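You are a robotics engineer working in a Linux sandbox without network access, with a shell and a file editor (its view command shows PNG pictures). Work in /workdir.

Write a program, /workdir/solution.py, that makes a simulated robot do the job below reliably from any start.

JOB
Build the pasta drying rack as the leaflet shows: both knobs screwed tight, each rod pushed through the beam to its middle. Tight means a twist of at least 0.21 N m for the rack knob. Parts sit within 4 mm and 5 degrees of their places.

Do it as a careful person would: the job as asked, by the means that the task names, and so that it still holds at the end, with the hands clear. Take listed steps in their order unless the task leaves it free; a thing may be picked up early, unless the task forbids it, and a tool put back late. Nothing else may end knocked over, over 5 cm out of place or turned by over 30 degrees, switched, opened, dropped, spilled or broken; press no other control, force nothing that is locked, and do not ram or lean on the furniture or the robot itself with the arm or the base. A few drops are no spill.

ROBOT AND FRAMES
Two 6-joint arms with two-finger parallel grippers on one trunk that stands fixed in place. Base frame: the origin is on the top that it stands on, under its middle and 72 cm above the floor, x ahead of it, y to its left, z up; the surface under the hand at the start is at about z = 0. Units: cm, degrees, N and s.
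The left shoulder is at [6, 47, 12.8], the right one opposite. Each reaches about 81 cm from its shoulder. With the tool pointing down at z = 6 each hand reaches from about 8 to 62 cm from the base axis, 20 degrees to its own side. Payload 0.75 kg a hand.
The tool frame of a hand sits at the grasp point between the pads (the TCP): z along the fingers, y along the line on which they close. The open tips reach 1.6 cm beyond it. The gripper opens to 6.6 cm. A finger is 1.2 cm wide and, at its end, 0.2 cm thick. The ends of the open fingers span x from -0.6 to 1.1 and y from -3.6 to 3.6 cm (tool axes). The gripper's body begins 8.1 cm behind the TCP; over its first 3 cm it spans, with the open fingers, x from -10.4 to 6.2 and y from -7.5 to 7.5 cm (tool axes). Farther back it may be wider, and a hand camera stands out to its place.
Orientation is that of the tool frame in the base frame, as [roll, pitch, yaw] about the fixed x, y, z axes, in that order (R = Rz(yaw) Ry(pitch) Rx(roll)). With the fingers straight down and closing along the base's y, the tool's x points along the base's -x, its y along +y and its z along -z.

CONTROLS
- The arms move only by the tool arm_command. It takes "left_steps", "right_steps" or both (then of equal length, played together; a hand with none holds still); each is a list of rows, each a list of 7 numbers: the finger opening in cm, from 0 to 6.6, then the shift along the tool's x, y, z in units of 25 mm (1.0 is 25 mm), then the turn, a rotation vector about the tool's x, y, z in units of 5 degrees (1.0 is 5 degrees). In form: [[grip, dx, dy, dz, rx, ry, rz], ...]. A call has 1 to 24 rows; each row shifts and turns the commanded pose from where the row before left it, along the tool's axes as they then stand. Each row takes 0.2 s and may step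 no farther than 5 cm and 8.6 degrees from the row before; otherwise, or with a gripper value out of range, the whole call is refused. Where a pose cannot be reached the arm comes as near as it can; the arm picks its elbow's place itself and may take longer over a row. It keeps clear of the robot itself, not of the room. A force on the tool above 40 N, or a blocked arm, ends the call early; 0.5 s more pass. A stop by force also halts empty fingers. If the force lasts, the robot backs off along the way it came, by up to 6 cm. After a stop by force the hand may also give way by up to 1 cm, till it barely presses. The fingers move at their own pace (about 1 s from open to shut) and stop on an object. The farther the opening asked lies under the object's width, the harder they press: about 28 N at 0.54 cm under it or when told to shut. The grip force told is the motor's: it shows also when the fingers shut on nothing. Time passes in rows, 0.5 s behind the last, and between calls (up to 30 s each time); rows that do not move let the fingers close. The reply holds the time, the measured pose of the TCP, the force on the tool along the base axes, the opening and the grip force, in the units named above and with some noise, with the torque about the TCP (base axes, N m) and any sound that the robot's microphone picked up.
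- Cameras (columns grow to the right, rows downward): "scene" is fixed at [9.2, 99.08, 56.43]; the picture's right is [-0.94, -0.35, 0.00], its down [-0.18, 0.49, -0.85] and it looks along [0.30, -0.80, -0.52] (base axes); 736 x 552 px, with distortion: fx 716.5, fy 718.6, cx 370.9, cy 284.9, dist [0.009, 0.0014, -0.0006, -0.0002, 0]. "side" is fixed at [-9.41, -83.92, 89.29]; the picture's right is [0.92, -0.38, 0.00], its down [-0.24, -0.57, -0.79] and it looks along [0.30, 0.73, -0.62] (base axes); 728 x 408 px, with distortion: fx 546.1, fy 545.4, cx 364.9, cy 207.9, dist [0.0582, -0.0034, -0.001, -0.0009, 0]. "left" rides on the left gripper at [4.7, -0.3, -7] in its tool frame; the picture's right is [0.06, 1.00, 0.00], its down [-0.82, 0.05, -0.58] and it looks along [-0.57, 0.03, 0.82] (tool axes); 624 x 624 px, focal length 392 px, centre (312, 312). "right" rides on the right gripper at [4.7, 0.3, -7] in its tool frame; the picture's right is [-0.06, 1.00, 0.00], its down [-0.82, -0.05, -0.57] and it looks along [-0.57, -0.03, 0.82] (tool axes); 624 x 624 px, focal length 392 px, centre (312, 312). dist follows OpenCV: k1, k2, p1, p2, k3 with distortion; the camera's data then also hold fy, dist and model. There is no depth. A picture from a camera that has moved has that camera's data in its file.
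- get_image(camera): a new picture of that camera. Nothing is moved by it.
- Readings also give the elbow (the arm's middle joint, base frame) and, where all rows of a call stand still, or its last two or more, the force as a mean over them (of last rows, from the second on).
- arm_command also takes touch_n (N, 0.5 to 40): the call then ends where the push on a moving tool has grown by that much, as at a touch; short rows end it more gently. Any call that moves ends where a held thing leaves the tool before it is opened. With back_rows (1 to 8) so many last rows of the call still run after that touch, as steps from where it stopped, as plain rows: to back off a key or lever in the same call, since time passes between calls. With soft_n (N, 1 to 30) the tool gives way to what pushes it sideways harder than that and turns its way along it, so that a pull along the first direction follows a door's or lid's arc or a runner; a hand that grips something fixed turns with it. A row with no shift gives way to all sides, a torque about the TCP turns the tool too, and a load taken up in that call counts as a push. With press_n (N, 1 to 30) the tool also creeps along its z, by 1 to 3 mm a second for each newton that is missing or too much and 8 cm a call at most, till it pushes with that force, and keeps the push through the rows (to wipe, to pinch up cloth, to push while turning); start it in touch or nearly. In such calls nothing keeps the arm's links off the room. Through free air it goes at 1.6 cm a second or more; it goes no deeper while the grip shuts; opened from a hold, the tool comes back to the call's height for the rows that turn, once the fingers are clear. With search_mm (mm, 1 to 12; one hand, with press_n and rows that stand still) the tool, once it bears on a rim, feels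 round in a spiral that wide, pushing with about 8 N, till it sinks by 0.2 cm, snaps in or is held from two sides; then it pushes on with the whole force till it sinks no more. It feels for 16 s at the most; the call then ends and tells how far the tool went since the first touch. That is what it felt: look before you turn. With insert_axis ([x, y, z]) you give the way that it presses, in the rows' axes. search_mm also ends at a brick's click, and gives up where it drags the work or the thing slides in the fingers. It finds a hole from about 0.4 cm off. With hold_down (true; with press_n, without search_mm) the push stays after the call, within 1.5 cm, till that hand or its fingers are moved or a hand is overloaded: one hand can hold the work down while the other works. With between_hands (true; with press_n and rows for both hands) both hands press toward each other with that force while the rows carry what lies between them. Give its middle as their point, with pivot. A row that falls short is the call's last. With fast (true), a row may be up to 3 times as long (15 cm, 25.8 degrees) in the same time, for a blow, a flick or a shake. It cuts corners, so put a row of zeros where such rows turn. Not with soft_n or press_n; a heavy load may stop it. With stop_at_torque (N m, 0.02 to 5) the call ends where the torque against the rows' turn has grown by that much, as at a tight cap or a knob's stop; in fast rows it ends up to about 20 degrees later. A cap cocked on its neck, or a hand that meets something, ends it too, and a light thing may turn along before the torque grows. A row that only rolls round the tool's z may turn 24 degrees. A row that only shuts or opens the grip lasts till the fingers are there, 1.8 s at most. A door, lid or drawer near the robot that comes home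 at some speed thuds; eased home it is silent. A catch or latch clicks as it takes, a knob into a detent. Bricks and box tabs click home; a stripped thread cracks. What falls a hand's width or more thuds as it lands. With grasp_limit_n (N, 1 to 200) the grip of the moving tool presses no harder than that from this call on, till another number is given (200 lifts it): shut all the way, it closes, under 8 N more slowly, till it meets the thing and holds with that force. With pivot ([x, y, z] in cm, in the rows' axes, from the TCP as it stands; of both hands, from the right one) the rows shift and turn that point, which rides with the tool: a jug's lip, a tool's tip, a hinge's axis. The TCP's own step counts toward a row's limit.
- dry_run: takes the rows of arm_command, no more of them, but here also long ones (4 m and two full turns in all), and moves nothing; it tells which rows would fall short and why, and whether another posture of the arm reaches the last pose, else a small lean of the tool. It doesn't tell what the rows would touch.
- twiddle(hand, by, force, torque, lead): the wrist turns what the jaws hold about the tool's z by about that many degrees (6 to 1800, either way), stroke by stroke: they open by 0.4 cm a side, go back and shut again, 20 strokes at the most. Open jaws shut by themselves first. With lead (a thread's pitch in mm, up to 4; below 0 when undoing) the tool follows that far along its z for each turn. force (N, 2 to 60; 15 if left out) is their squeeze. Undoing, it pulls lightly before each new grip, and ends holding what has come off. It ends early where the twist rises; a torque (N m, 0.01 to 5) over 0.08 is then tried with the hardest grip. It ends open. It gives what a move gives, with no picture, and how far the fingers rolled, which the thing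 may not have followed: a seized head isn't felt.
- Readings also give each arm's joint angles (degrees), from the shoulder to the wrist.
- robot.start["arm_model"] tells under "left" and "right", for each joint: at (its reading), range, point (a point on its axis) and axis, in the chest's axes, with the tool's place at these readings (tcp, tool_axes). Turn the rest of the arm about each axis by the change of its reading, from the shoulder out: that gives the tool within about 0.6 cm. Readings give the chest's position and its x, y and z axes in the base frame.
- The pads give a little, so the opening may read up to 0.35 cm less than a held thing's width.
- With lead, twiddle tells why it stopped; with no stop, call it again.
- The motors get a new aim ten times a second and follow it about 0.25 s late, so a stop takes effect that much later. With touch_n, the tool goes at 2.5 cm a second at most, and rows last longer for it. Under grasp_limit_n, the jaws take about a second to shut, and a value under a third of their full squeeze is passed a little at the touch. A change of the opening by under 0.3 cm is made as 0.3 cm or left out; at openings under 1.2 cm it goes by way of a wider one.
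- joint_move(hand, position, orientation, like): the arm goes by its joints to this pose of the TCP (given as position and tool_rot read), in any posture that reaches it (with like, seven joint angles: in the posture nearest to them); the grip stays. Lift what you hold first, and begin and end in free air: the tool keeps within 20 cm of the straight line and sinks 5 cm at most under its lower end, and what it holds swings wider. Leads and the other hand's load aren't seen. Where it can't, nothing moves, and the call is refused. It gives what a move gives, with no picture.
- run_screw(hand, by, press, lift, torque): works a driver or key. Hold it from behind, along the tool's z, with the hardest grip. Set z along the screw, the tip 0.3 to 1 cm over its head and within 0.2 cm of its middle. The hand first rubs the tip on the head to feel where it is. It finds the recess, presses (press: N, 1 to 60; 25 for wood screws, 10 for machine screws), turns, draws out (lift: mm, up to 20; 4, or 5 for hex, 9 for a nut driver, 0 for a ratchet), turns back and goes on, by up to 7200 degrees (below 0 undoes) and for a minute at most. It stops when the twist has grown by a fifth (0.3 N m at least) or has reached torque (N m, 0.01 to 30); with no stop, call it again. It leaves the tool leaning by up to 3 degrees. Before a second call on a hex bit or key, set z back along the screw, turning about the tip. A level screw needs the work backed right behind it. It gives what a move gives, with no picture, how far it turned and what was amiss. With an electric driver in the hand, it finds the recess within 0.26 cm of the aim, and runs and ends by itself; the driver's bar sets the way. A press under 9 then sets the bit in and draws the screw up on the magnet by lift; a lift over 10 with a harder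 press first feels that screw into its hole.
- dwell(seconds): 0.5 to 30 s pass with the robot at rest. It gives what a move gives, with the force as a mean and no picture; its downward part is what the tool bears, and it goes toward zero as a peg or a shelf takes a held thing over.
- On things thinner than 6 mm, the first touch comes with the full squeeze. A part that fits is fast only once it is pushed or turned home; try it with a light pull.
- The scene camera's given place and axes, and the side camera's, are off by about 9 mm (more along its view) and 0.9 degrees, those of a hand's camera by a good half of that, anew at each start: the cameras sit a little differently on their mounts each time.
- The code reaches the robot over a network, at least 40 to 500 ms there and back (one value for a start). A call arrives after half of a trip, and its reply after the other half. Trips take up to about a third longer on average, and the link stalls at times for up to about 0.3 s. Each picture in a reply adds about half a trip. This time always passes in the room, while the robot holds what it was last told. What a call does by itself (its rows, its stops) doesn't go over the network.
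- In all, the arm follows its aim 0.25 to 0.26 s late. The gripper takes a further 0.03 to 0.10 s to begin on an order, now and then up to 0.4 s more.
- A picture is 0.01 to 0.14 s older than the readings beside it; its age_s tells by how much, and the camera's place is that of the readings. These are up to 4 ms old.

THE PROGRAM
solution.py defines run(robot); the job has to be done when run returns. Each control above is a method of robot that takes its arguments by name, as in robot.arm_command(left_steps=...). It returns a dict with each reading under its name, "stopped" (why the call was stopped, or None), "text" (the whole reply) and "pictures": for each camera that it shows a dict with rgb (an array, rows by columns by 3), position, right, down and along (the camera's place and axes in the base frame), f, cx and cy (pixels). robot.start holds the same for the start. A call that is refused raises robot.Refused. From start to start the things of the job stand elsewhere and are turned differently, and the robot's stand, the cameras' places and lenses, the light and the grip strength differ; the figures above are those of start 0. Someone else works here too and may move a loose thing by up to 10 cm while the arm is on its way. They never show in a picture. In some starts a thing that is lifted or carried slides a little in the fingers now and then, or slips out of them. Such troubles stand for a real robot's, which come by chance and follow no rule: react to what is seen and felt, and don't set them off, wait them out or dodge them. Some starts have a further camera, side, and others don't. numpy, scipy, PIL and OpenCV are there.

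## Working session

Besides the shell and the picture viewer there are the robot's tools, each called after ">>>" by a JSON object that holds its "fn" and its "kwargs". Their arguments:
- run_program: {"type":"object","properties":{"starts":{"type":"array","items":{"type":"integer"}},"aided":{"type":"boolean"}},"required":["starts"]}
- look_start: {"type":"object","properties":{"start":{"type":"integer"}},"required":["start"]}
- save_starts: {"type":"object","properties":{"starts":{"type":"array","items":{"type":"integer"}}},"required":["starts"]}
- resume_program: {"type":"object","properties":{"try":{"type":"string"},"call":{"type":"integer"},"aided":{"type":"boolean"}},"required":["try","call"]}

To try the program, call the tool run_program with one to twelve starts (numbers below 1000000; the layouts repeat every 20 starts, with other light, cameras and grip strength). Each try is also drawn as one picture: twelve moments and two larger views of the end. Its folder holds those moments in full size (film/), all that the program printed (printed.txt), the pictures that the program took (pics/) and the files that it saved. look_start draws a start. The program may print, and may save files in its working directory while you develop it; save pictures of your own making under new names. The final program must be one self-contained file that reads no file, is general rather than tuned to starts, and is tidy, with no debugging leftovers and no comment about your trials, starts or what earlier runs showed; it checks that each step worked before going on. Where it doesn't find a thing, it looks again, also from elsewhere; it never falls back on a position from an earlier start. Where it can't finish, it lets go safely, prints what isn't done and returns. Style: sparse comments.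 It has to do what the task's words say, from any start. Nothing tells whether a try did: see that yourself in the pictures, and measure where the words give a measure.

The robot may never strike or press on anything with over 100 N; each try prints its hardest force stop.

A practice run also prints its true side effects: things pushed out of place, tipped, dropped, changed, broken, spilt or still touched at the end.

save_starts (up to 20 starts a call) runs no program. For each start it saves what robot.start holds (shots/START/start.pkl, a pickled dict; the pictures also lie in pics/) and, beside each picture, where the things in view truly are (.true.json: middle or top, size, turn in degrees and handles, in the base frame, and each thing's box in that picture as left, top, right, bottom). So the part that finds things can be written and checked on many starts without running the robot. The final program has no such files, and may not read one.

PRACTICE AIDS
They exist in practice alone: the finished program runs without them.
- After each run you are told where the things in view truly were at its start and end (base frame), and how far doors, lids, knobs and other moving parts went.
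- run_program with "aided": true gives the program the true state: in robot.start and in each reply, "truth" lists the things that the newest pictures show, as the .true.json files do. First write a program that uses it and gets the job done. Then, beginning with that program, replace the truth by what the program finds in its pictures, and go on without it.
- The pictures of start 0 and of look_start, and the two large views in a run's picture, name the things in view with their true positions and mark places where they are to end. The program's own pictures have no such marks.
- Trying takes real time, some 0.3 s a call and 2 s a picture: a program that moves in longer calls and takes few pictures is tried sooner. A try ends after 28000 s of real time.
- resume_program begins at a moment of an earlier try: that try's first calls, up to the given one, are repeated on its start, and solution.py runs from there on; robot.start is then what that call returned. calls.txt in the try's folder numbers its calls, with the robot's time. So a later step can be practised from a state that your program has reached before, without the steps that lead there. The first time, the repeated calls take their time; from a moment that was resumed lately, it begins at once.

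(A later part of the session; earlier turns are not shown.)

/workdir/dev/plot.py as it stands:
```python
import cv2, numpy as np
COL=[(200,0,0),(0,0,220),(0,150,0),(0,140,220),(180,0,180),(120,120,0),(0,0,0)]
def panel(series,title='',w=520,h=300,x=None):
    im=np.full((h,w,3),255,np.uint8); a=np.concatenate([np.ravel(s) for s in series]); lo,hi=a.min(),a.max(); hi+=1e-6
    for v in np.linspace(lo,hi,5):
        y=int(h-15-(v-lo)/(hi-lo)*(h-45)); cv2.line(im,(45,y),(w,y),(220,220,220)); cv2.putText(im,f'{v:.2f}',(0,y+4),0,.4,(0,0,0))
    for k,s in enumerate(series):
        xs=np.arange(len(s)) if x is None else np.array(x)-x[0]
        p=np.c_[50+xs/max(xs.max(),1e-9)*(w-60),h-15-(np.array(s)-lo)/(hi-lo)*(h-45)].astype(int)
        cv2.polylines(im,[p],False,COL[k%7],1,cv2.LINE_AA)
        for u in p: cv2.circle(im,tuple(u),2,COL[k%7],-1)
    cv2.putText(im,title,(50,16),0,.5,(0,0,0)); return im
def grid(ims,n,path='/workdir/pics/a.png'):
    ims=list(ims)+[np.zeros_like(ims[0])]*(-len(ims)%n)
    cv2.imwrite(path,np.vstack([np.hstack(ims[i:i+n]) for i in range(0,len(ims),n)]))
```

```bash
cd /workdir; cat src/f_job.py
```

```text
# The job. Posts and beam are placed in the frame of the base, knobs and rods in that of the beam.

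HEIGHTS = {"post": 1.3 - SOCKET_DEPTH + POST_LENGTH / 2, "beam": 1.3 - SOCKET_DEPTH + POST_LENGTH + 1.4, "knob": 2.6, "rod": 0}
ENDS = {"right": -SOCKET_Y, "left": SOCKET_Y}
SCREWING_REACH = 44.5
ROD_DEPTH = ROD_LENGTH / 2 + 1.4
# For each kind: the camera's distance, its lines of sight, the part's spread, and offsets to search from.
INSPECTIONS = {
    "post": (32, [(0.8, -0.4, -1), (0.8, 0.3, -0.8)], (0.15, 0.15, 0.3, 0.7, 0.7, 2), [0 * Z]),
    "beam": (28, [(1, -0.4, -0.8), (1, 0.2, -1.2)], (0.3, 0.3, 0.4, 1, 1, 1), [0 * Z, Z]),
    "knob": (20, [(0.8, -0.7, -0.9), (1, 0.1, -1)], (0.05, 0.05, 0.5, 1, 1, 0.1), [0 * Z, 0.8 * Z]),
    "rod": (26, [(0.5, -0.3, -1), (0, -0.4, -1)], (1, 0.05, 0.05, 0.1, 1.5, 1.5), np.outer(np.arange(-7.5, 3.1, 1.5), X)),
}


class Job(Cell):
    def __init__(self, robot):
        super().__init__(robot)
        self.rack, self.twists = {}, {}

    @property
    def beam(self):
        return self.rack.get(("beam", 0))

    def seat(self, kind, y):
        return self.base if kind in ("post", "beam") else self.beam, shift(0, y, HEIGHTS[kind])

    def install(self, part, y):
        part.holder, part.place = self.seat(part.kind, y)
        self.rack[part.kind, y] = part

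    def take_stock(self):
        self.survey()
        if self.missing():
            raise Trouble("not all parts are to be seen")
        rods, beams = self.loose("rod"), self.loose("beam")
        ends = np.vstack([apply(rod.pose, [ROD_LENGTH / 2 * X, -ROD_LENGTH / 2 * X]) for rod in rods])
        back = max(beams[0].pose[0, 3] + 5, 47)
        studs = [apply(post.pose, (POST_LENGTH / 2 + STUD_LENGTH) * Z) for post in self.loose("post")]
        left = min([100] + [stud[1] - 3 for stud in studs if stud[0] > back + 2])
        self.room.set_bounds(back, left, np.mean(sorted(ends[:, 1])[:2]) - 4.5)
        middle = np.mean([rod.pose[:3, 3] for rod in rods], 0)
        self.room.fixtures["rest"] = (pose(rods[0].pose[:3, :3], (*middle[:2], 0)), np.array([8.7, 13.5, 0.4]))

    def fetch(self, kind):
        """The left hand takes a loose part; a rod beyond its reach comes by way of the right hand."""
        choices = itertools.product(self.arms[:1 + (kind == "rod")], sorted(self.loose(kind), key=lambda p: -p.pose[1, 3]))
        arm, part = next((choice for choice in choices if self.grasp_for(*choice) is not None), (None, None))
        if part is None:
            raise Trouble(f"there is no {kind} that can be taken")
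        self.pick(arm, part)
        if part.holder is self.right:
            self.offer(part)
            self.pick(self.left, part)
        return part

    def offer(self, rod):
        """The right hand holds a rod where the left can take it."""
        room, right = self.room, self.right
        joints, tool = right.joints, right.tool
        for k in range(400):
            middle = np.array([26, 0, 14]) + room.random.normal(size=3) * [4, 5, 3] * k / 100
            offered = pose(rot(room.random.normal() * k / 8 * Z) @ rot(room.random.uniform(55, 75) * X), middle) @ inv(rod.place)
            if room.fits(right, [offered, offered @ shift(-5 * Z)], 3):
                right.joints, right.tool = right.posture(offered), offered
                grasp = self.grasp_for(self.left, rod)
                roomy = grasp is not None and room.fits(self.left, [grasp], 2, skip=[rod])
                right.joints, right.tool = joints, tool
                if roomy:
                    return self.in_hand(rod, self.look_from(right, offered))
        raise Trouble("there is no room to hand a rod over")

    def sight_rack(self, views):
        """Measures the base and then the beam, which sways with the posts."""
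        base, beam = self.base, self.beam
        base.pose = before = pose(rot(heading(base.pose[:3, 0]) * Z), (*base.pose[:2, 3], 1.3))
        if beam:
            self.install(beam, 0)
        fit = self.fit(views, {base: (0.5, 0.5, 0.1, 0.1, 0.1, 2)})
        note("  rack", fit.share(base), len(fit.matched[base]), untwist(inv(before) @ base.pose))
        if beam:
            fit = self.fit(views, {beam: (0.3, 0.2, 0.08, 0.15, 0.5, 0.6)})
            note("  beam", fit.share(beam), len(fit.matched[beam]), untwist(shift(-HEIGHTS["beam"] * Z) @ beam.place))
        if fit.share(beam or base) < 0.65:
            base.pose = before
            raise Trouble("the rack is not where it was")

    def inspect(self, kind, y):
        """How far the part at a seat of the rack is off its place; None if it is not there."""
        room, (holder, place) = self.room, self.seat(kind, y)
        distance, directions, spread, offsets = INSPECTIONS[kind]
        self.left.jaws(6.6)
        views = [self.look_at(self.left, (holder.pose @ place)[:3, 3], distance, self.base.pose[:3, :3] @ direction, 30)
                 for direction in directions]
        if (kind, y) in self.rack:
            self.rack.pop((kind, y)).hand_to(None)
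        self.sight_rack(views)
        others, options = [part for part in room.parts if not part.ghost], []
        for offset in offsets:
            part = Part(kind, place @ shift(offset))
            part.holder = holder
            fit = self.fit(views, {part: spread}, others)
            options.append((len(fit.matched[part]), fit.share(part), fit.doubt(part)[:3].max(), part))
        count, share, doubt, part = max(options, key=lambda option: option[0])
        note("  inspect", kind, y, count, share, doubt, untwist(inv(place) @ part.place))
        if share < (0.35 if kind == "knob" else 0.6):
            return None
        room.parts, self.rack[kind, y] = others + [part], part
        if doubt > 0.25:
            raise Trouble(f"cannot make out how the {kind} sits")
        return untwist(inv(place) @ part.place)

    def post_stands(self, y):
        off = self.inspect("post", y)
        return off is not None and abs(off[2]) < 0.4 and norm(off[3:5]) < 3

    def beam_sits(self, y):
        off = self.inspect("beam", y)
        return off is not None and abs(off[2]) < 0.25 and norm(off[3:]) < 2.5

    def knob_is_tight(self, y):
        off = self.inspect("knob", y)
        return off is not None and off[2] < 0.25 and self.twists.get(y, 0) > 0.24

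    def rod_is_centred(self, y):
        off = self.inspect("rod", y)
        return off is not None and abs(off[0]) < 0.25

    def set_post(self, y):
        arm, room, base = self.left, self.room, self.base
        if ("post", y) in self.rack:
            raise Trouble("the post sticks in its socket")
        post = self.fetch("post")

        def socket(turn):
            return base.pose @ pose(rot(turn * Z), (0, y, 1.3))

        def holding(turn, *foot):
            return socket(turn) @ shift(foot) @ shift(POST_LENGTH / 2 * Z) @ inv(post.place)

        looks = ((-6, -5, 4), (-6, 5, 4), (2.2, 0, 2.5))
        turns = [turn for turn in (-90, 0, 90, 180)
                 if room.fits(arm, [holding(turn, *foot) for foot in looks + ((0, 0, -1.4),)], 0.5, skip=[post])]
        if not turns:
            raise Trouble("there is no way to the socket")
        turn = turns[0]
        room.travel(arm, holding(turn, *looks[0]))
        for _ in range(4):
            views = []
            for foot in looks:
                arm.move(holding(turn, *foot), rest=2)
                views.append(arm.look())
                self.in_hand(post, views[-1])
            self.sight_rack(views)
            hover = holding(turn, -0.05, 0, 0.5)
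            arm.move(hover, 0.5)
            arm.settle(hover, apply(post.place, -POST_LENGTH / 2 * Z), 0.1, 3)
            for z in (0.2, -0.2, -0.5, -0.8, -1.2):
                blocked = arm.move(holding(turn, -0.05, 0, z), 0.1, free=False)
                foot = apply(inv(socket(turn)) @ post.pose, -POST_LENGTH / 2 * Z)
                if blocked or foot[2] > z + 0.55:
                    break
            note("  foot", foot)
            if foot[2] < -0.6 and not blocked:
                break
            arm.move(shift(2.5 * Z) @ arm.tool, 0.3, free=False)
        else:
            raise Trouble("the post does not go in")
        self.install(post, y)
        arm.jaws(3.0)
        arm.jaws(5.0)
        arm.withdraw()

    def stretch(self, base):
        return norm((apply(base, -SOCKET_Y * Y) - self.left.shoulder)[:2])

    def within_reach(self):
        return self.stretch(self.base.pose) < SCREWING_REACH + 1.2

    def draw_near(self):
        """Slides the base till the left hand can reach down on both studs."""
        arm, room, base, post = self.left, self.room, self.base, self.rack["post", SOCKET_Y]

        def clear(way):
            balls = [moved(part.pose, part_balls(part)) for part in room.parts if part is not base and not part.holder]
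            return min(box_distance(base.pose @ shift(s * way), base.half, np.vstack(balls)).min() for s in (0.3, 0.6, 1))

        def grip(turn, M):
            return M @ pose(rot(turn * Z) @ rot(-58 * Y) @ rot(180 * Z) @ DOWN, (0, SOCKET_Y, 6.2))

        if self.within_reach():
            return
        self.survey()
        ways = [next((way for way in np.outer(np.arange(1, 40, 0.5), rot(bend * Z) @ Y)
                      if self.stretch(base.pose @ shift(way)) < SCREWING_REACH), None) for bend in (0, 6, -6, 12, -12, 18, 26)]
        ways = sorted((way for way in ways if way is not None), key=lambda way: -min(clear(way), 1.0))
        for way, turn in itertools.product(ways, (-90, 0, 90)):
            tools = [grip(turn, base.pose @ shift(s * way)) for s in np.linspace(0, 1, 5)]
            if room.fits(arm, [tools[0] @ shift(-5 * Z)] + tools + [tools[-1] @ shift(-5 * Z)], 0.3, 5.0, [post]):
                break
        else:
            raise Trouble("the base cannot be drawn nearer")
        note("  slide", way, clear(way), turn)
        self.sight_rack([self.look_from(arm, tools[0] @ shift(-5 * Z), 5.0)])
        arm.move(grip(turn, base.pose), 0.8, rest=1)
        arm.jaws(0)
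        base.hand_to(arm)
        arm.move(grip(turn, base.pose @ shift(way + 0.7 * unit(way))), 0.4, free=False)
        self.let_go(base, None)
        self.sight_rack([self.look_at(arm, base.pose[:3, 3], 38, -Z)])

    def set_beam(self, y):
        arm, room, base = self.left, self.room, self.base
        if self.beam:
            raise Trouble("the beam sticks on the studs")
        if not all(map(self.post_stands, ENDS.values())):
            raise Trouble("a post does not stand right")
        beam = self.fetch("beam")

        def seat():
            a, b = (apply(self.rack["post", end].pose, (POST_LENGTH / 2 + STUD_LENGTH) * Z) for end in ENDS.values())
            return pose(rot((heading(b - a) - 90) * Z), (*(a + b)[:2] / 2, base.pose[2, 3] + HEIGHTS["beam"]))

        def holding(lift):
            return seat() @ shift(lift * Z) @ inv(beam.place)

        def watch():
            views = [self.right.look(), arm.look()]
            before = beam.place
            fit = self.fit(views, {beam: in_fingers(beam), base: FIXED, views[0]: (0.5,) * 3 + (1,) * 3}, reaches=WIDE)
            note("  watch", fit.share(beam), fit.share(self.rack["post", -SOCKET_Y]), untwist(inv(before) @ beam.place), fit.doubt(beam))
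            return untwist(inv(seat()) @ beam.pose)

        room.travel(arm, holding(STUD_LENGTH + 2))
        self.right.jaws(6.6)
        room.travel(self.right, room.vantage(self.right, apply(seat(), -8 * Y), 26, seat()[:3, :3] @ (1, 0.4, -0.2), 35))
        self.call("dwell", seconds=0.5)
        for _ in range(4):
            watch()
            arm.move(holding(STUD_LENGTH + 0.7), 0.4, rest=2)
            watch()
            arm.settle(holding(STUD_LENGTH + 0.4), within=0.06)
            arm.move(holding(STUD_LENGTH - 1.3), 0.15, free=False)
            off = watch()
            note("  beam off", off)
            if off[2] < STUD_LENGTH - 0.7 and abs(off[3]) < 1.5:
                break
            arm.move(holding(STUD_LENGTH + 1.5), 0.3, free=False)
        else:
            raise Trouble("the beam does not go over the studs")
        arm.move(holding(0.2), 0.15, free=False)
        self.let_go(beam, base)
        self.install(beam, y)
        for end in ENDS.values():
            self.install(self.rack["post", end], end)
        self.park(self.right)

    def over_stud(self, y, height, roll, held=Z):
        """The tool points down with its last joint at roll; the held point is above the knob's seat."""
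        point = apply(self.beam.pose, (0, y, HEIGHTS["knob"] + height))
        q = self.left.posture(pose(DOWN, point + Z), -360)
        if q is None:
            raise Trouble("the stud is out of reach")
        R = self.left.tool_at([*q[:5], roll])[:3, :3]
        return pose(R, point - R @ held)

    def start_knob(self, y):
        arm, knob = self.left, self.fetch("knob")
        views = [self.look_from(arm, self.over_stud(y, 3.5, roll)) for roll in (-50, -140)]
        self.in_hand(knob, views[-1])
        self.sight_rack(views)
        held = knob.place[:3, 3]
        arm.move(self.over_stud(y, 1.6, -140, held), 0.4)
        arm.settle(self.over_stud(y, 1.5, -140, held), held)
        arm.move(self.over_stud(y, 0.4, -140, held), 0.1, free=False)
        note("  knob at", apply(inv(self.beam.pose), knob.pose[:3, 3]))
        arm.trace([self.over_stud(y, 0.45, roll, held) for roll in range(-132, 141, 8)], free=False)
        self.install(knob, y)

    def screw_knob(self, y):
        arm, idle, tests = self.left, [], 0

        def regrip(height, roll):
            arm.jaws(4.0)
            arm.roll(roll - arm.joints[5], 20)
            arm.move(self.over_stud(y, height, roll), 0.3, rest=1)
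            arm.jaws(0)
            if abs(arm.width - WIDTHS["knob"]) > 0.3:
                raise Trouble("the knob is not on its stud")

        if ("knob", y) in self.rack:
            height = self.rack["knob", y].place[2, 3] - HEIGHTS["knob"]
            self.sight_rack([self.look_from(arm, self.over_stud(y, 4.5, -140), 4.0)])
        else:
            height, self.twists[y] = 0.6, 0
            self.start_knob(y)
        for stroke in range(14):
            regrip(max(height - 0.08 * stroke, 0), -140)
            if not arm.roll(280, 12, stop_at_torque=0.08):
                idle.append(arm.torque)
                continue
            regrip(0, -100)
            twists = [0]
            # On in small steps, till the twist is ample or the pads begin to slip.
            while 0.32 > max(twists) < twists[-1] + 0.07 and len(twists) - np.argmax(twists) < 5 and not arm.roll(3, 3, rest=2):
                twists.append(abs(arm.torque - np.median(idle or [0])))
            note("  stroke", stroke, np.array(idle), np.array(twists))
            self.twists[y], tests = max(self.twists.get(y, 0), *twists), tests + (max(twists) > 0.15)
            if max(twists) > 0.29 or tests == 3:
                break
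        arm.jaws(4.5)
        arm.withdraw()

    def holding_rod(self, rod, y, roll, *tip):
        return self.beam.pose @ pose(rot(roll * X), (-1.4, y, 0)) @ shift(tip) @ shift(-ROD_LENGTH / 2 * X) @ inv(rod.place)

    def start_rod(self, y):
        arm, room, rod = self.left, self.room, self.fetch("rod")
        rolls = []
        for roll in range(-20, 51, 10):
            tools = [self.holding_rod(rod, y, roll, x, 0, 0) for x in np.linspace(-4, ROD_DEPTH, 16)]
            if room.fits(arm, tools + [tools[-1] @ shift(-5 * Z)], 0.2, OPENINGS["rod"], [rod]):
                joint_speed = np.abs(np.diff([arm.posture(tool) for tool in tools], axis=0)).max()
                rolls.append((joint_speed + abs(roll) / 10, roll))
        if not rolls:
            raise Trouble("there is no way to the hole")
        roll = min(rolls)[1]
        note("  roll", roll, min(rolls)[0] - abs(roll) / 10)

        def holding(*tip):
            return self.holding_rod(rod, y, roll, *tip)

        room.travel(arm, holding(-4, 0, -1))
        for _ in range(4):
            for tip in ((-2.5, 0, -1), (-0.8, 0, -0.8)):
                arm.move(holding(*tip), 0.5, rest=2)
                view = arm.look()
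                self.in_hand(rod, view)
                self.sight_rack([view])
            arm.move(holding(-0.5, 0, 0), 0.3)
            arm.settle(holding(-0.5, 0, 0), apply(rod.place, ROD_LENGTH / 2 * X), 0.06)
            arm.move(holding(2.2, 0, 0), 0.15, free=False, rest=1)
            if not self.rack_gives_way(arm.look()):
                for x in np.linspace(4, ROD_DEPTH - 2, 4):
                    arm.move(holding(x, 0, 0), 0.3, free=False)
                return rod, holding(ROD_DEPTH, 0, 0)
            arm.move(holding(-2.5, 0, 0), 0.15, free=False)
        raise Trouble("the rod does not go into its hole")

    def regrip_rod(self, y):
        """Takes hold of a rod that sits off its middle, and draws it back a little."""
        arm, rod = self.left, self.rack["rod", y]
        grasp = self.grasp_for(arm, rod)
        if grasp is None:
            raise Trouble("there is no room to grip the rod")
        self.look_from(arm, grasp @ shift(-5 * Z), OPENINGS["rod"])
        arm.move(grasp, 0.5)
        arm.settle(grasp, within=0.06)
        arm.jaws(0)
        axis, off = rod.pose[:3, 0], rod.place[0, 3]
        goal = shift(-off * axis) @ arm.tool
        arm.move(shift(-2 * axis) @ goal, 0.3, free=False)
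        return rod, goal

    def push_rod(self, y):
        arm = self.left
        rod, goal = self.regrip_rod(y) if ("rod", y) in self.rack else self.start_rod(y)
        arm.move(goal, 0.3, free=False)
        arm.settle(goal, within=0.1, tries=2)
        self.install(rod, y)
        arm.jaws(OPENINGS["rod"])
        arm.withdraw()

    def rack_gives_way(self, view):
        """Whether the beam has been pushed back, as by a rod that missed its hole."""
        beam, place, options = self.beam, self.beam.place, []
        for push in (0, 0.7, 1.4, 2.1):
            beam.place = about(np.array([5.5, 0, -1.3]), rot(np.degrees(push / HEIGHTS["beam"]) * Y)) @ place
            fit = self.fit([view], {beam: (0.4, 0.2, 0.1, 0.2, 0.5, 1)}, reaches=(8, 5, 3, 3))
            options.append((len(fit.matched[beam]), (beam.place - place)[0, 3]))
        beam.place = place
        note("  gives", np.array(options).ravel())
        return max(options)[1] > 1.3

    def review_rods(self):
        """Looks over all rods once more, and sets right any that has shifted."""
        views = [self.look_at(self.left, apply(self.beam.pose, y * Y), 30, (0.2, -0.3, -1), 30) for y in (7, -7)]
        self.sight_rack(views)
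        for y in HOLE_YS:
            rod = self.rack.get(("rod", y))
            seen = rod and self.fit(views, {rod: INSPECTIONS["rod"][2]}).share(rod) > 0.6
            note("  review", y, seen, rod and untwist(rod.place))
            if not (seen and abs(rod.place[0, 3]) < 0.3 or self.rod_is_centred(y) or
                    self.attempt("a shifted rod", self.push_rod, self.rod_is_centred, y)):
                raise Trouble("a rod is off its middle")

    def steps(self):
        """Each step's name, what does it, what checks it, and where on the rack."""
        yield "calibration", self.calibrate, None
        yield "finding the parts", self.take_stock, None
        for side, y in ENDS.items():
            yield f"the {side} post", self.set_post, self.post_stands, y
        yield "bringing the base within reach", self.draw_near, self.within_reach
        yield "the beam", self.set_beam, self.beam_sits, 0
        for side, y in ENDS.items():
            yield f"the {side} knob", self.screw_knob, self.knob_is_tight, y
        for number, y in enumerate(HOLE_YS[::-1], 1):
            yield f"rod {number}", self.push_rod, self.rod_is_centred, y
        yield "the last look at the rods", self.review_rods, None

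    def attempt(self, name, action, check, *where):
        """Does a step till its check passes. Before each new try, all loose parts are looked for anew."""
        for count in range(8):
            try:
                if count and check:
                    self.back_off()
                    self.survey()
                    if check(*where):
                        return True
                    if self.missing():
                        self.survey()
                action(*where)
                if not check or check(*where):
                    return True
                print(f"{name}: not right yet")
            except (Trouble, self.robot.Refused) as trouble:
                print(f"{name}: {trouble}")
        return False

    def stand_down(self):
        """Leaves both hands empty and clear of the work."""
        for _ in range(3):
            with contextlib.suppress(Trouble, self.robot.Refused):
                self.back_off()
                for arm in self.arms:
                    self.park(arm)
                return


def run(robot):
    job = Job(robot)
    steps = list(job.steps())
    while steps and job.attempt(*steps[0]):
        steps.pop(0)
    job.stand_down()
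    print("Not done: " + ", ".join(step[0] for step in steps) if steps else "The rack is built.")
```

```bash
cd /workdir; cat dev/lab.py dev/mock.py dev/ed.py dev/r.sh dev/f.py; ls; ls dev
```

```text
import glob, pickle, os, sys
exec(compile(''.join(open(f).read() for f in sorted(glob.glob('/workdir/src/[a-y]_*.py'))),'/tmp/all.py','exec'))
open('/tmp/all.py','w').write(''.join(open(f).read() for f in sorted(glob.glob('/workdir/src/[a-y]_*.py'))))
np.set_printoptions(suppress=True,linewidth=160,precision=2)
def note(*a): print(*[round(float(x),2) if isinstance(x,(float,np.floating)) else x for x in a])
class Counted:
    def __init__(s,robot,n=0): s.r=robot; s.n=n; s.start=robot.start; s.Refused=robot.Refused; s.last=None
    def __getattr__(s,name):
        def f(**kw):
            out=getattr(s.r,name)(**kw); s.n+=1; s.last=out
            h='right' if 'right_steps' in kw or 'right' in (kw.get('hand'),kw.get('camera')) else 'left'; c=LOG['c']; a=getattr(c,h,None)
            if name=='get_image': return out
            with open('trace.txt','a') as f: print(s.n,name[:3],h[0],len(kw.get(h+'_steps',())),out['t'],out[h+'_position'],out[h+'_joint angles'],'F',out[h+'_force'],'w',out[h+'_width'],out[h+'_grasp_force'],a and a.lag[:,0].round(1),file=f)
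            if out.get('stopped') and 'torque' not in out['stopped']: print('STOPPED',name,s.n,out['stopped'][:80])
            for l in out['text'].split('\n'):
                if 'sound' in l or 'micro' in l: print('SOUND',s.n,l)
            return out
        return f
def checkpoint(job,name):
    job.call('dwell',seconds=0.5); r=job.robot; job.robot=None
    pickle.dump((job,r.n),open(name+'.pkl','wb')); job.robot=r; print('== checkpoint',name,'call',r.n,'t',job.reading['t'])
def restore(robot,path):
    job,n=pickle.load(open('/workdir/runs/'+path+'.pkl','rb')); job.robot=Counted(robot,n); job.reading=robot.start
    for a in job.arms: a.refresh(); a.adrift=True
    return job
CAM=np.array([4.7,0,-7])
def aimed(target,dist,yaw,pitch,roll=0,off=15):
    R=rot([0,0,yaw])@rot([0,pitch,0])@rot([roll,0,0])@DOWN
    return pose(R,np.array(target)-dist*R@rot(-off*Y)@Z-R@CAM)
def overlay(view,parts,name=None,mask=True):
    im=view.rgb[:,:,::-1].copy()
    if mask: im[cv2.morphologyEx(view.free,cv2.MORPH_GRADIENT,np.ones((2,2)))>0]=(255,0,255)
    for p in parts:
        if p.outline is None: continue
        P,_,ok=contour(p.outline,apply(inv(p.pose),view.pose[:3,3])); W=apply(p.pose,P[ok])
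        W=W[apply(inv(view.pose),W)[:,2]>1]
        for u in view.project(W): cv2.circle(im,tuple(int(a) for a in np.clip(u*16,-1e5,1e5)),10,(0,255,0),-1,cv2.LINE_AA,4)
    if name: cv2.imwrite(name,im)
    return im
def truth(r,name): return [t for t in r.get('truth',[]) if name in t['name']]
def tr(c,*names):
    for n in names:
        for t in truth(c.robot.last,n): print('   truth',t['name'],t['centre'],t['yaw'],t['tilt'],t['foot_top_z'])
def extra(c): return [l for l in c.reading['text'].split('\n') if not l.startswith(('left','right','t:','chest'))]
def rd(c,a,tag=''): print(tag,'tcp',a.tool[:3,3],'F',a.force,'tq',c.reading[a.name+'_wrist_torque'],'w',a.width,a.squeeze,extra(c))
def loadcal(c,f):
    cal,B=pickle.load(open(f,'rb'))
    for a,(b,m,o) in zip(c.arms,cal): a.bias,a.mount,a.offset,a.calibrated=b,m,o,True; a.refresh()
    return Part('base',B)
def from_truth(c,T,off):
    c.posts=[];c.knobs=[];c.rods=[]
    for t in T:
        p=np.array(t['centre'])+off; R=rot(Z*((t['yaw']+180)%180-90)); n=t['name']
        if n=='rack post': c.posts.append(Part('post',pose(R@rot(Y*90),p)@shift(0,0,-1.95)))
        if n=='drilled beam': beam=Part('beam',pose(R,p))
        if n=='rack knob': c.knobs.append(Part('knob',pose(None,p)))
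        if n=='drying rod': c.rods.append(Part('rod',pose(R,p)))
    c.room.parts=[c.base,beam]+c.posts+c.knobs+c.rods
    c.room.fixtures['leaflet']=(pose(rot(-45*Y),[beam.pose[0,3]+5,0,0])@shift(0,0,-30),np.array([60,100,30]))
def resync(c,a):
    T=a.tool_at(a.read_joints,0)
    c.call('joint_move',hand=a.name,position=T[:3,3].round(4).tolist(),orientation=Rotation.from_matrix(T[:3,:3]).as_euler('xyz',degrees=True).round(4).tolist()); a.command=T
def keep(view):
    return dict(arm=view.arm.name,joints=view.joints,pose=view.pose,png=cv2.imencode('.png',view.rgb)[1],width=view.width,tool=view.tool,hue=view.arm.wood_hue)
class Dummy: pass
def revive(d):
    a=Dummy(); a.name=d['arm']; a.read_joints=d['joints']; a.tool=d['tool']; a.width=d['width']; a.mount=inv(d['tool'])@d['pose']; a.calibrated=d.get('cal',True); a.wood_hue=d.get('hue',.52)
    v=View(a,dict(rgb=cv2.imdecode(d['png'],1),f=392.,cx=312.,cy=312.)); return v
def views_of(run): return [revive(d) for d in pickle.load(open(f'/workdir/runs/{run}/views.pkl','rb'))]
def marked(view,parts,others=(),reach=3):
    im=view.rgb[:,:,::-1].copy()
    im[cv2.morphologyEx(view.free,cv2.MORPH_GRADIENT,np.ones((2,2)))>0]=(255,0,255)
    for p in parts:
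        P,_,ok=contour(p.outline,apply(inv(p.pose),view.pose[:3,3])); W=apply(p.pose,P[ok]); W=W[apply(inv(view.pose),W)[:,2]>1]
        for u in view.project(W): cv2.circle(im,tuple(int(a) for a in np.clip(u*16,-1e5,1e5)),12,(255,0,0),-1,cv2.LINE_AA,4)
        rows,t,n=view.edges_of(p,list(dict.fromkeys([*parts,*others])),reach)[:3]
        if len(rows):
            e=misfit(view,p,rows,t,n)[0]
            for u,x in zip(t,e): cv2.circle(im,tuple(int(a) for a in u*16),16,(0,255,0) if abs(x)<1 else (0,0,255),-1,cv2.LINE_AA,4)
    return im
def final_views(run):
    c,_=pickle.load(open(f'/workdir/runs/{run}/cal.pkl','rb')); out=[]
    for d in pickle.load(open(f'/workdir/runs/{run}/views.pkl','rb')):
        a=c.left if d['arm']=='left' else c.right
        d.setdefault('hue',{'1':(.41,.42),'4':(.46,.48),'6':(.46,.48),'9':(.49,.46),'13':(.46,.4),'14':(.48,.48)}[run.split('start')[1]][d['arm']=='right']); d['tool']=a.tool_at(d['joints']+a.bias); d['pose']=d['tool']@a.mount; out.append(revive(d))
    return c,out
LOG={'views':[],'fits':[],'c':None}
def note(*a): print('f%d'%len(LOG['fits']),*[round(float(x),2) if isinstance(x,(float,np.floating)) else x for x in a])
def hook(c):
    LOG['c']=c; look=Arm.look; fit=Cell.fit
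    def logged(a):
        v=look(a); v.index=len(LOG['views']); d=keep(v); d['call']=c.robot.n; d['truth']=(c.robot.last or {}).get('truth'); d['mount']=a.mount; LOG['views'].append(d); return v
    def fitted(s,views,spreads,others=None,**k):
        f=fit(s,views,spreads,others,**k); ps=list(dict.fromkeys([p for p in spreads if isinstance(p,Part)]+(others or s.room.parts)))
        LOG['fits'].append([(v.index,[(p.kind,v.relative(p),p in spreads or p.holder in spreads) for p in ps]) for v in views]); return f
    Arm.look=logged; Cell.fit=fitted
def unhook():
    pickle.dump(LOG['views'],open('views.pkl','wb')); pickle.dump(LOG['fits'],open('fits.pkl','wb'))
def seen(c,*names):
    T=LOG['views'][-1]['truth'] or []
    out=[(t['name'].split()[-1],t['centre'],t['yaw'],t['tilt']) for t in T if t['centre'][2]>5 and t['centre'][1]>-15 and 'leaflet' not in t['name'] or 'rack base' in t['name']]
    if out: print('   truth',*['%s%s y%d t%d'%o for o in out])
def play(c,first=0,last=99):
    import time,traceback
    t0=time.time(); hook(c); steps=list(c.steps())
    try:
        for k,step in list(enumerate(steps))[first:last]:
            print('##',step[0])
            if not c.attempt(*step): print('GAVE UP',step[0]); break
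            checkpoint(c,f'c{k}')
        else: print('ALL DONE')
        if last==99: c.stand_down()
    except Exception: print('CRASH',traceback.format_exc()[-1500:])
    finally: unhook(); print('real',round(time.time()-t0),'cpu',round(time.process_time()),'t',c.reading['t'],'\n'*3+' '*3000)
import sys,time; sys.path.insert(0,'/workdir/dev')
import lab
from lay import *
lab.note=lambda *a:None
class F:
    matched=type('D',(dict,),{'__missing__':lambda s,k:[0]})()
    def share(s,p): return 1
    def doubt(s,p): return np.zeros(6)
def setq(a,q): a.joints=np.array(q); a.tool=a.tool_at(q)
def drive(a,path,*x,**k):
    c=a.cell; c.minslack=min(c.minslack,a.slack(path)); setq(a,path[-1])
def jaws(a,o):
    a.grip=o; a.width=o
    if o==0:
        near=min((p for p in a.cell.room.parts if p.kind!='base'),key=lambda p:box_distance(p.pose,p.half,np.r_[apply(a.tool,Z),0])); a.width=WIDTHS[near.kind]
def roll(a,d,s,**k):
    setq(a,a.joints+[0,0,0,0,0,d]); a.torque=.5; return 'stop_at_torque' in k
Arm.anchor=lambda a:None; Job.review_rods=lambda c:None
def inspect(c,kind,y):
    holder,place=c.seat(kind,y); d,dirs,_,_=INSPECTIONS[kind]; c.left.jaws(6.6)
    for x in dirs:
        c.look_at(c.left,(holder.pose@place)[:3,3],d,c.base.pose[:3,:3]@x,30)
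        e=angle((holder.pose@place)[:3,3]-(c.left.tool@c.left.mount)[:3,3],c.base.pose[:3,:3]@x)
        if e>25: c.log.append(f'{kind}{e:.0f}')
    return np.zeros(6)
Job.inspect=inspect
Arm.drive=drive; Arm.jaws=jaws; Arm.look=lambda a:None; Arm.roll=roll
Cell.find_stud=lambda *a:None; Cell.call=lambda *a,**k:None; Cell.fit=lambda *a,**k:F(); Job.rack_gives_way=lambda *a:False
def survey(c): pass
Cell.survey=survey
offer=Job.offer
def of(c,r): c.log.append('H'); offer(c,r); None
Job.offer=of
def n(*a):
    if a[0].strip() in('slide',): C.log.append(a[0].strip()[0]+' '.join(str(np.round(x,1)) for x in a[1:]))
lab.note=n
for s in (map(int,sys.argv[1:]) if sys.argv[1:] else range(20)):
    c,T=world(s); C=c; c.log=[]; c.minslack=99; t0=time.time()
    for a in c.arms: setq(a,a.posture(HOMES[a.name]))
    if len([p for p in c.room.parts if p.kind=='rod'])<7: print(s,'few parts',len(c.room.parts))
    for name,step,check,*w in c.steps():
        if name=='calibration': continue
        try: step(*w); assert not check or check(*w)
        except Trouble as e: c.log.append(f'FAIL {name}: {e}'); break
    print(s,'%.0fs'%(time.time()-t0),'slack %.0f'%c.minslack,*c.log)
def sub(f,a,b):
    f='/workdir/src/'+f if '/' not in f else f
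    s=open(f).read(); assert s.count(a)==1,(f,s.count(a),a); open(f,'w').write(s.replace(a,b))
def cut(f,a,b,new):
    f='/workdir/src/'+f; s=open(f).read(); i=s.index(a); j=s.index(b,i) if b else len(s); open(f,'w').write(s[:i]+new+s[j:])
#!/bin/bash
# usage: r.sh RUN  - one line of events per start
for d in $(ls -d /workdir/runs/$1_start* | sort -t t -k3 -n); do echo "--- ${d##*start}: $(grep -E "^(the |rod |calib|find|bring|a shifted|GAVE|CRASH|ALL|SOUND|real|Not done|The rack)|SLIP|blocked" $d/printed.txt | cut -c1-110 | uniq -c | sed 's/^ *1 //; s/^ *//' | head -${2:-9} | tr '\n' '|')"; done
# usage: f.py RUN NCOLS SCALE fit[:view] | vN ...
import sys; sys.path.insert(0,'/workdir/dev')
from lab import *
from plot import grid
run=sorted(glob.glob('/workdir/runs/'+sys.argv[1]+'*'),key=len)[0]; D=pickle.load(open(run+'/views.pkl','rb')); F=pickle.load(open(run+'/fits.pkl','rb')); ims=[]; sc=float(sys.argv[3])
for a in sys.argv[4:]:
    if a[0]=='v': items=[(int(a[1:]),[])]
    else:
        n,_,k=a.partition(':'); items=F[int(n)-1]; items=[items[int(k)]] if k else items
    for i,ps in items:
        v=revive(D[i]); parts=[Part(k,v.pose@M) for k,M,_ in ps]
        im=marked(v,[p for p,x in zip(parts,ps) if x[2]],parts)
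        im=cv2.resize(im,None,fx=sc,fy=sc,interpolation=cv2.INTER_AREA); cv2.putText(im,'%s v%d c%d %s'%(a,i,D[i]['call'],D[i]['arm']),(4,14),0,.5,(255,255,0),1,cv2.LINE_AA); ims.append(im)
grid(ims,int(sys.argv[2]))
dev
old
pics
runs
shots
solution.py
src
start0
__pycache__
ba.pkl
ba.py
e1.py
ed.py
f.py
fit.pkl
kit.py
lab.py
lagfit.py
lay.py
m.py
mock.py
p.py
plot.py
r.sh
runner.py
t1.py
t10.py
t11.py
t12.py
t13.py
t14.py
t15.py
t16.py
t17.py
t18.py
t19.py
t2.py
t20.py
t21.py
t22.py
t23.py
t24.py
t25.py
t26.py
t3.py
t4.py
t5.py
t6.py
t7.py
t8.py
t9.py
vis.py
```

```bash
cd /workdir; grep -H -E "SLIP|SOUND" runs/0[34]*/printed.txt | cut -c1-170; ls runs | tail -15; cat dev/lay.py; ls runs/041_start6; cat runs/041_start6/*.txt | grep -i -A12 "side effect" | head -30
```

```text
runs/041_start13/printed.txt:f96   SLIP rod t 1085.0 [ 26.28 -10.28  20.54]
040_start1
041_start1
041_start10
041_start12
041_start13
041_start15
041_start17
041_start19
041_start4
041_start6
041_start9
042_start10
042_start15
042_start4
042_start9
import sys,json; sys.path.insert(0,'/workdir/dev')
from lab import *
from plot import grid
def things(s):
    T={}
    for f in glob.glob(f'/workdir/shots/{s}/pics/*.true.json'):
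        for t in json.load(open(f))['things']: T[(t['name'],tuple(t['centre']))]=t
    return list(T.values())
class Fake:
    def __init__(s,n): s.start=pickle.load(open(f'/workdir/shots/{n}/start.pkl','rb'))
def world(s):
    c=Job(Fake(s)); T=things(s)
    b=[t for t in T if t['name']=='drying rack base'][0]
    c.base=Part('base',pose(rot(Z*((b['yaw']+180)%180-90)),b['centre']))
    from_truth(c,T,np.zeros(3)); return c,T
if __name__=='__main__':
    ims=[]
    for s in range(20):
        im=np.full((200,390,3),255,np.uint8); f=lambda p:(int((72-p[1])*3),int((62-p[0])*3))
        for t in things(s):
            R=rot(Z*t['yaw']); sz=np.array(t['size'],float)
            if t['name']=='rack post': sz=np.array([2.2,25.9,2])
            P=[np.array(t['centre'])+R@(sz/2*[a,b,0]) for a,b in((1,1),(1,-1),(-1,-1),(-1,1))]
            cv2.polylines(im,[np.array([f(p) for p in P])],1,(0,0,255) if 'knob' in t['name'] else (0,0,0),1,cv2.LINE_AA)
        c,_=world(s)
        for a in c.arms: cv2.circle(im,f(a.shoulder),12,(255,0,0)); 
        cv2.circle(im,f(c.left.shoulder),45*3,(255,150,0)); cv2.putText(im,str(s),(4,14),0,.5,(0,0,0)); cv2.rectangle(im,(0,0),(389,199),(128,128,128))
        ims.append(im)
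        if s<4: print(c.left.lengths,c.left.shoulder,c.left.crook,c.left.limits.tolist())
    grid(ims,4)
c0.pkl
c1.pkl
c2.pkl
c3.pkl
c4.pkl
c5.pkl
c6.pkl
c7.pkl
calls.txt
film
film.png
fits.pkl
pics
printed.txt
solution.py
trace.txt
views.pkl
```

```bash
cd /workdir; cat solution.py; ls -la src; grep -H -E "SLIP|slipped|left the" runs/0[34]*/printed.txt | cut -c1-170; dev/r.sh 041 6
```

```text
import sys,time; sys.path.insert(0,'/workdir/dev')
from lab import *
def run(robot): play(Job(Counted(robot)))
total 100
drwxr-xr-x 2 agent agent  4096 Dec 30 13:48 .
drwxr-xr-x 9 agent agent  4096 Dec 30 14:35 ..
-rw-r--r-- 1 agent agent  1918 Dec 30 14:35 a_geometry.py
-rw-r--r-- 1 agent agent  5192 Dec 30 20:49 b_shapes.py
-rw-r--r-- 1 agent agent  9724 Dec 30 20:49 c_vision.py
-rw-r--r-- 1 agent agent  3764 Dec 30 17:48 c_zfinding.py
-rw-r--r-- 1 agent agent 12925 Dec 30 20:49 d_arm.py
-rw-r--r-- 1 agent agent  7934 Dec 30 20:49 d_planning.py
-rw-r--r-- 1 agent agent 14670 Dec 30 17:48 e_cell.py
-rw-r--r-- 1 agent agent 21150 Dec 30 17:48 f_job.py
runs/034_start0/printed.txt:STOPPED arm_command stopped in row 1 (left hand): the held thing left the tool; the commanded pose is now the measured one
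runs/038_start10/printed.txt:STOPPED arm_command 354 stopped in row 14 (left hand): the held thing left the tool; the commanded pose 
runs/038_start10/printed.txt:the beam: the beam slipped out of the left hand
runs/038_start10/printed.txt:STOPPED arm_command 745 stopped in row 4 (left hand): the held thing left the tool; the commanded pose i
runs/038_start10/printed.txt:the right knob: the knob slipped out of the left hand
runs/038_start11/printed.txt:the right knob: the knob slipped out of the left hand
runs/038_start7/printed.txt:STOPPED arm_command 688 stopped in row 14 (left hand): the held thing left the tool; the commanded pose 
runs/038_start7/printed.txt:the right knob: the knob slipped out of the left hand
runs/041_start13/printed.txt:STOPPED arm_command 499 stopped in row 8 (left hand): the held thing left the tool; the commanded pose i
runs/041_start13/printed.txt:f96   SLIP rod t 1085.0 [ 26.28 -10.28  20.54]
runs/041_start13/printed.txt:rod 2: the rod slipped out of the left hand
--- 1: 3 the left post: cannot see how the post sits in the hand|f122   blocked 3.31 [-0.05 -0.15 -5.17  1.32  1.29  2.72]|the left post: something blocks the left hand|the left post: the left arm did not get to [38. 51. 34.]|the left post: the left arm did not get to [39. 52. 34.]|the left post: the left arm did not get to [38. 51. 34.]|
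--- 4: the right post: cannot see how the post sits in the hand|the right post: the post does not go in|8 the left post: there is no post that can be taken|GAVE UP the left post|real 2281 cpu 246 t 2841.9 |
--- 6: 5 rod 1: the rack is not where it was|rod 1: the base is not to be seen|rod 1: the left arm did not get to [36. 14. 22.]|rod 1: the left arm did not get to [38. 14. 40.]|GAVE UP rod 1|real 1909 cpu 88 t 1958.9 |
--- 9: 2 rod 2: the rack is not where it was|STOPPED arm_command 682 stopped in row 10 (left hand): the arm was blocked (hand on something outside); |rod 2: the left arm did not get to [35. 23. 21.]|rod 2: the rack is not where it was|2 rod 2: not right yet|rod 2: the left camera finds no place to look from|
--- 10: rod 1: not right yet|3 rod 2: not right yet|2 rod 3: the rack is not where it was|6 rod 3: the base is not to be seen|GAVE UP rod 3|real 1805 cpu 65 t 1813.6 |
--- 12: the right post: the post is not where it was|7 the left post: the post is not where it was|the right knob: the left arm did not get to [30. 10. 31.]|the right knob: no clear way for the left arm|2 rod 1: not right yet|rod 4: cannot see how the rod sits in the hand|
--- 13: f96   SLIP rod t 1085.0 [ 26.28 -10.28  20.54]|rod 2: the rod slipped out of the left hand|2 rod 2: not right yet|2 rod 3: not right yet|rod 4: not right yet|rod 5: the rack is not where it was|
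--- 15: rod 1: the rod is not where it was|8 rod 2: not right yet|GAVE UP rod 2|real 2165 cpu 60 t 2332.0 |
--- 17: the beam: the rack is not where it was|the beam: the base is not to be seen|3 the right knob: the stud is out of reach|the right knob: the knob is not where it was|3 the right knob: the stud is out of reach|the right knob: the knob is not where it was|
--- 19: 5 rod 1: not right yet|rod 2: the rod is not where it was|rod 3: the rack is not where it was|7 rod 3: there is no room to lay the rod down|GAVE UP rod 3|real 1708 cpu 60 t 1774.7 |
```

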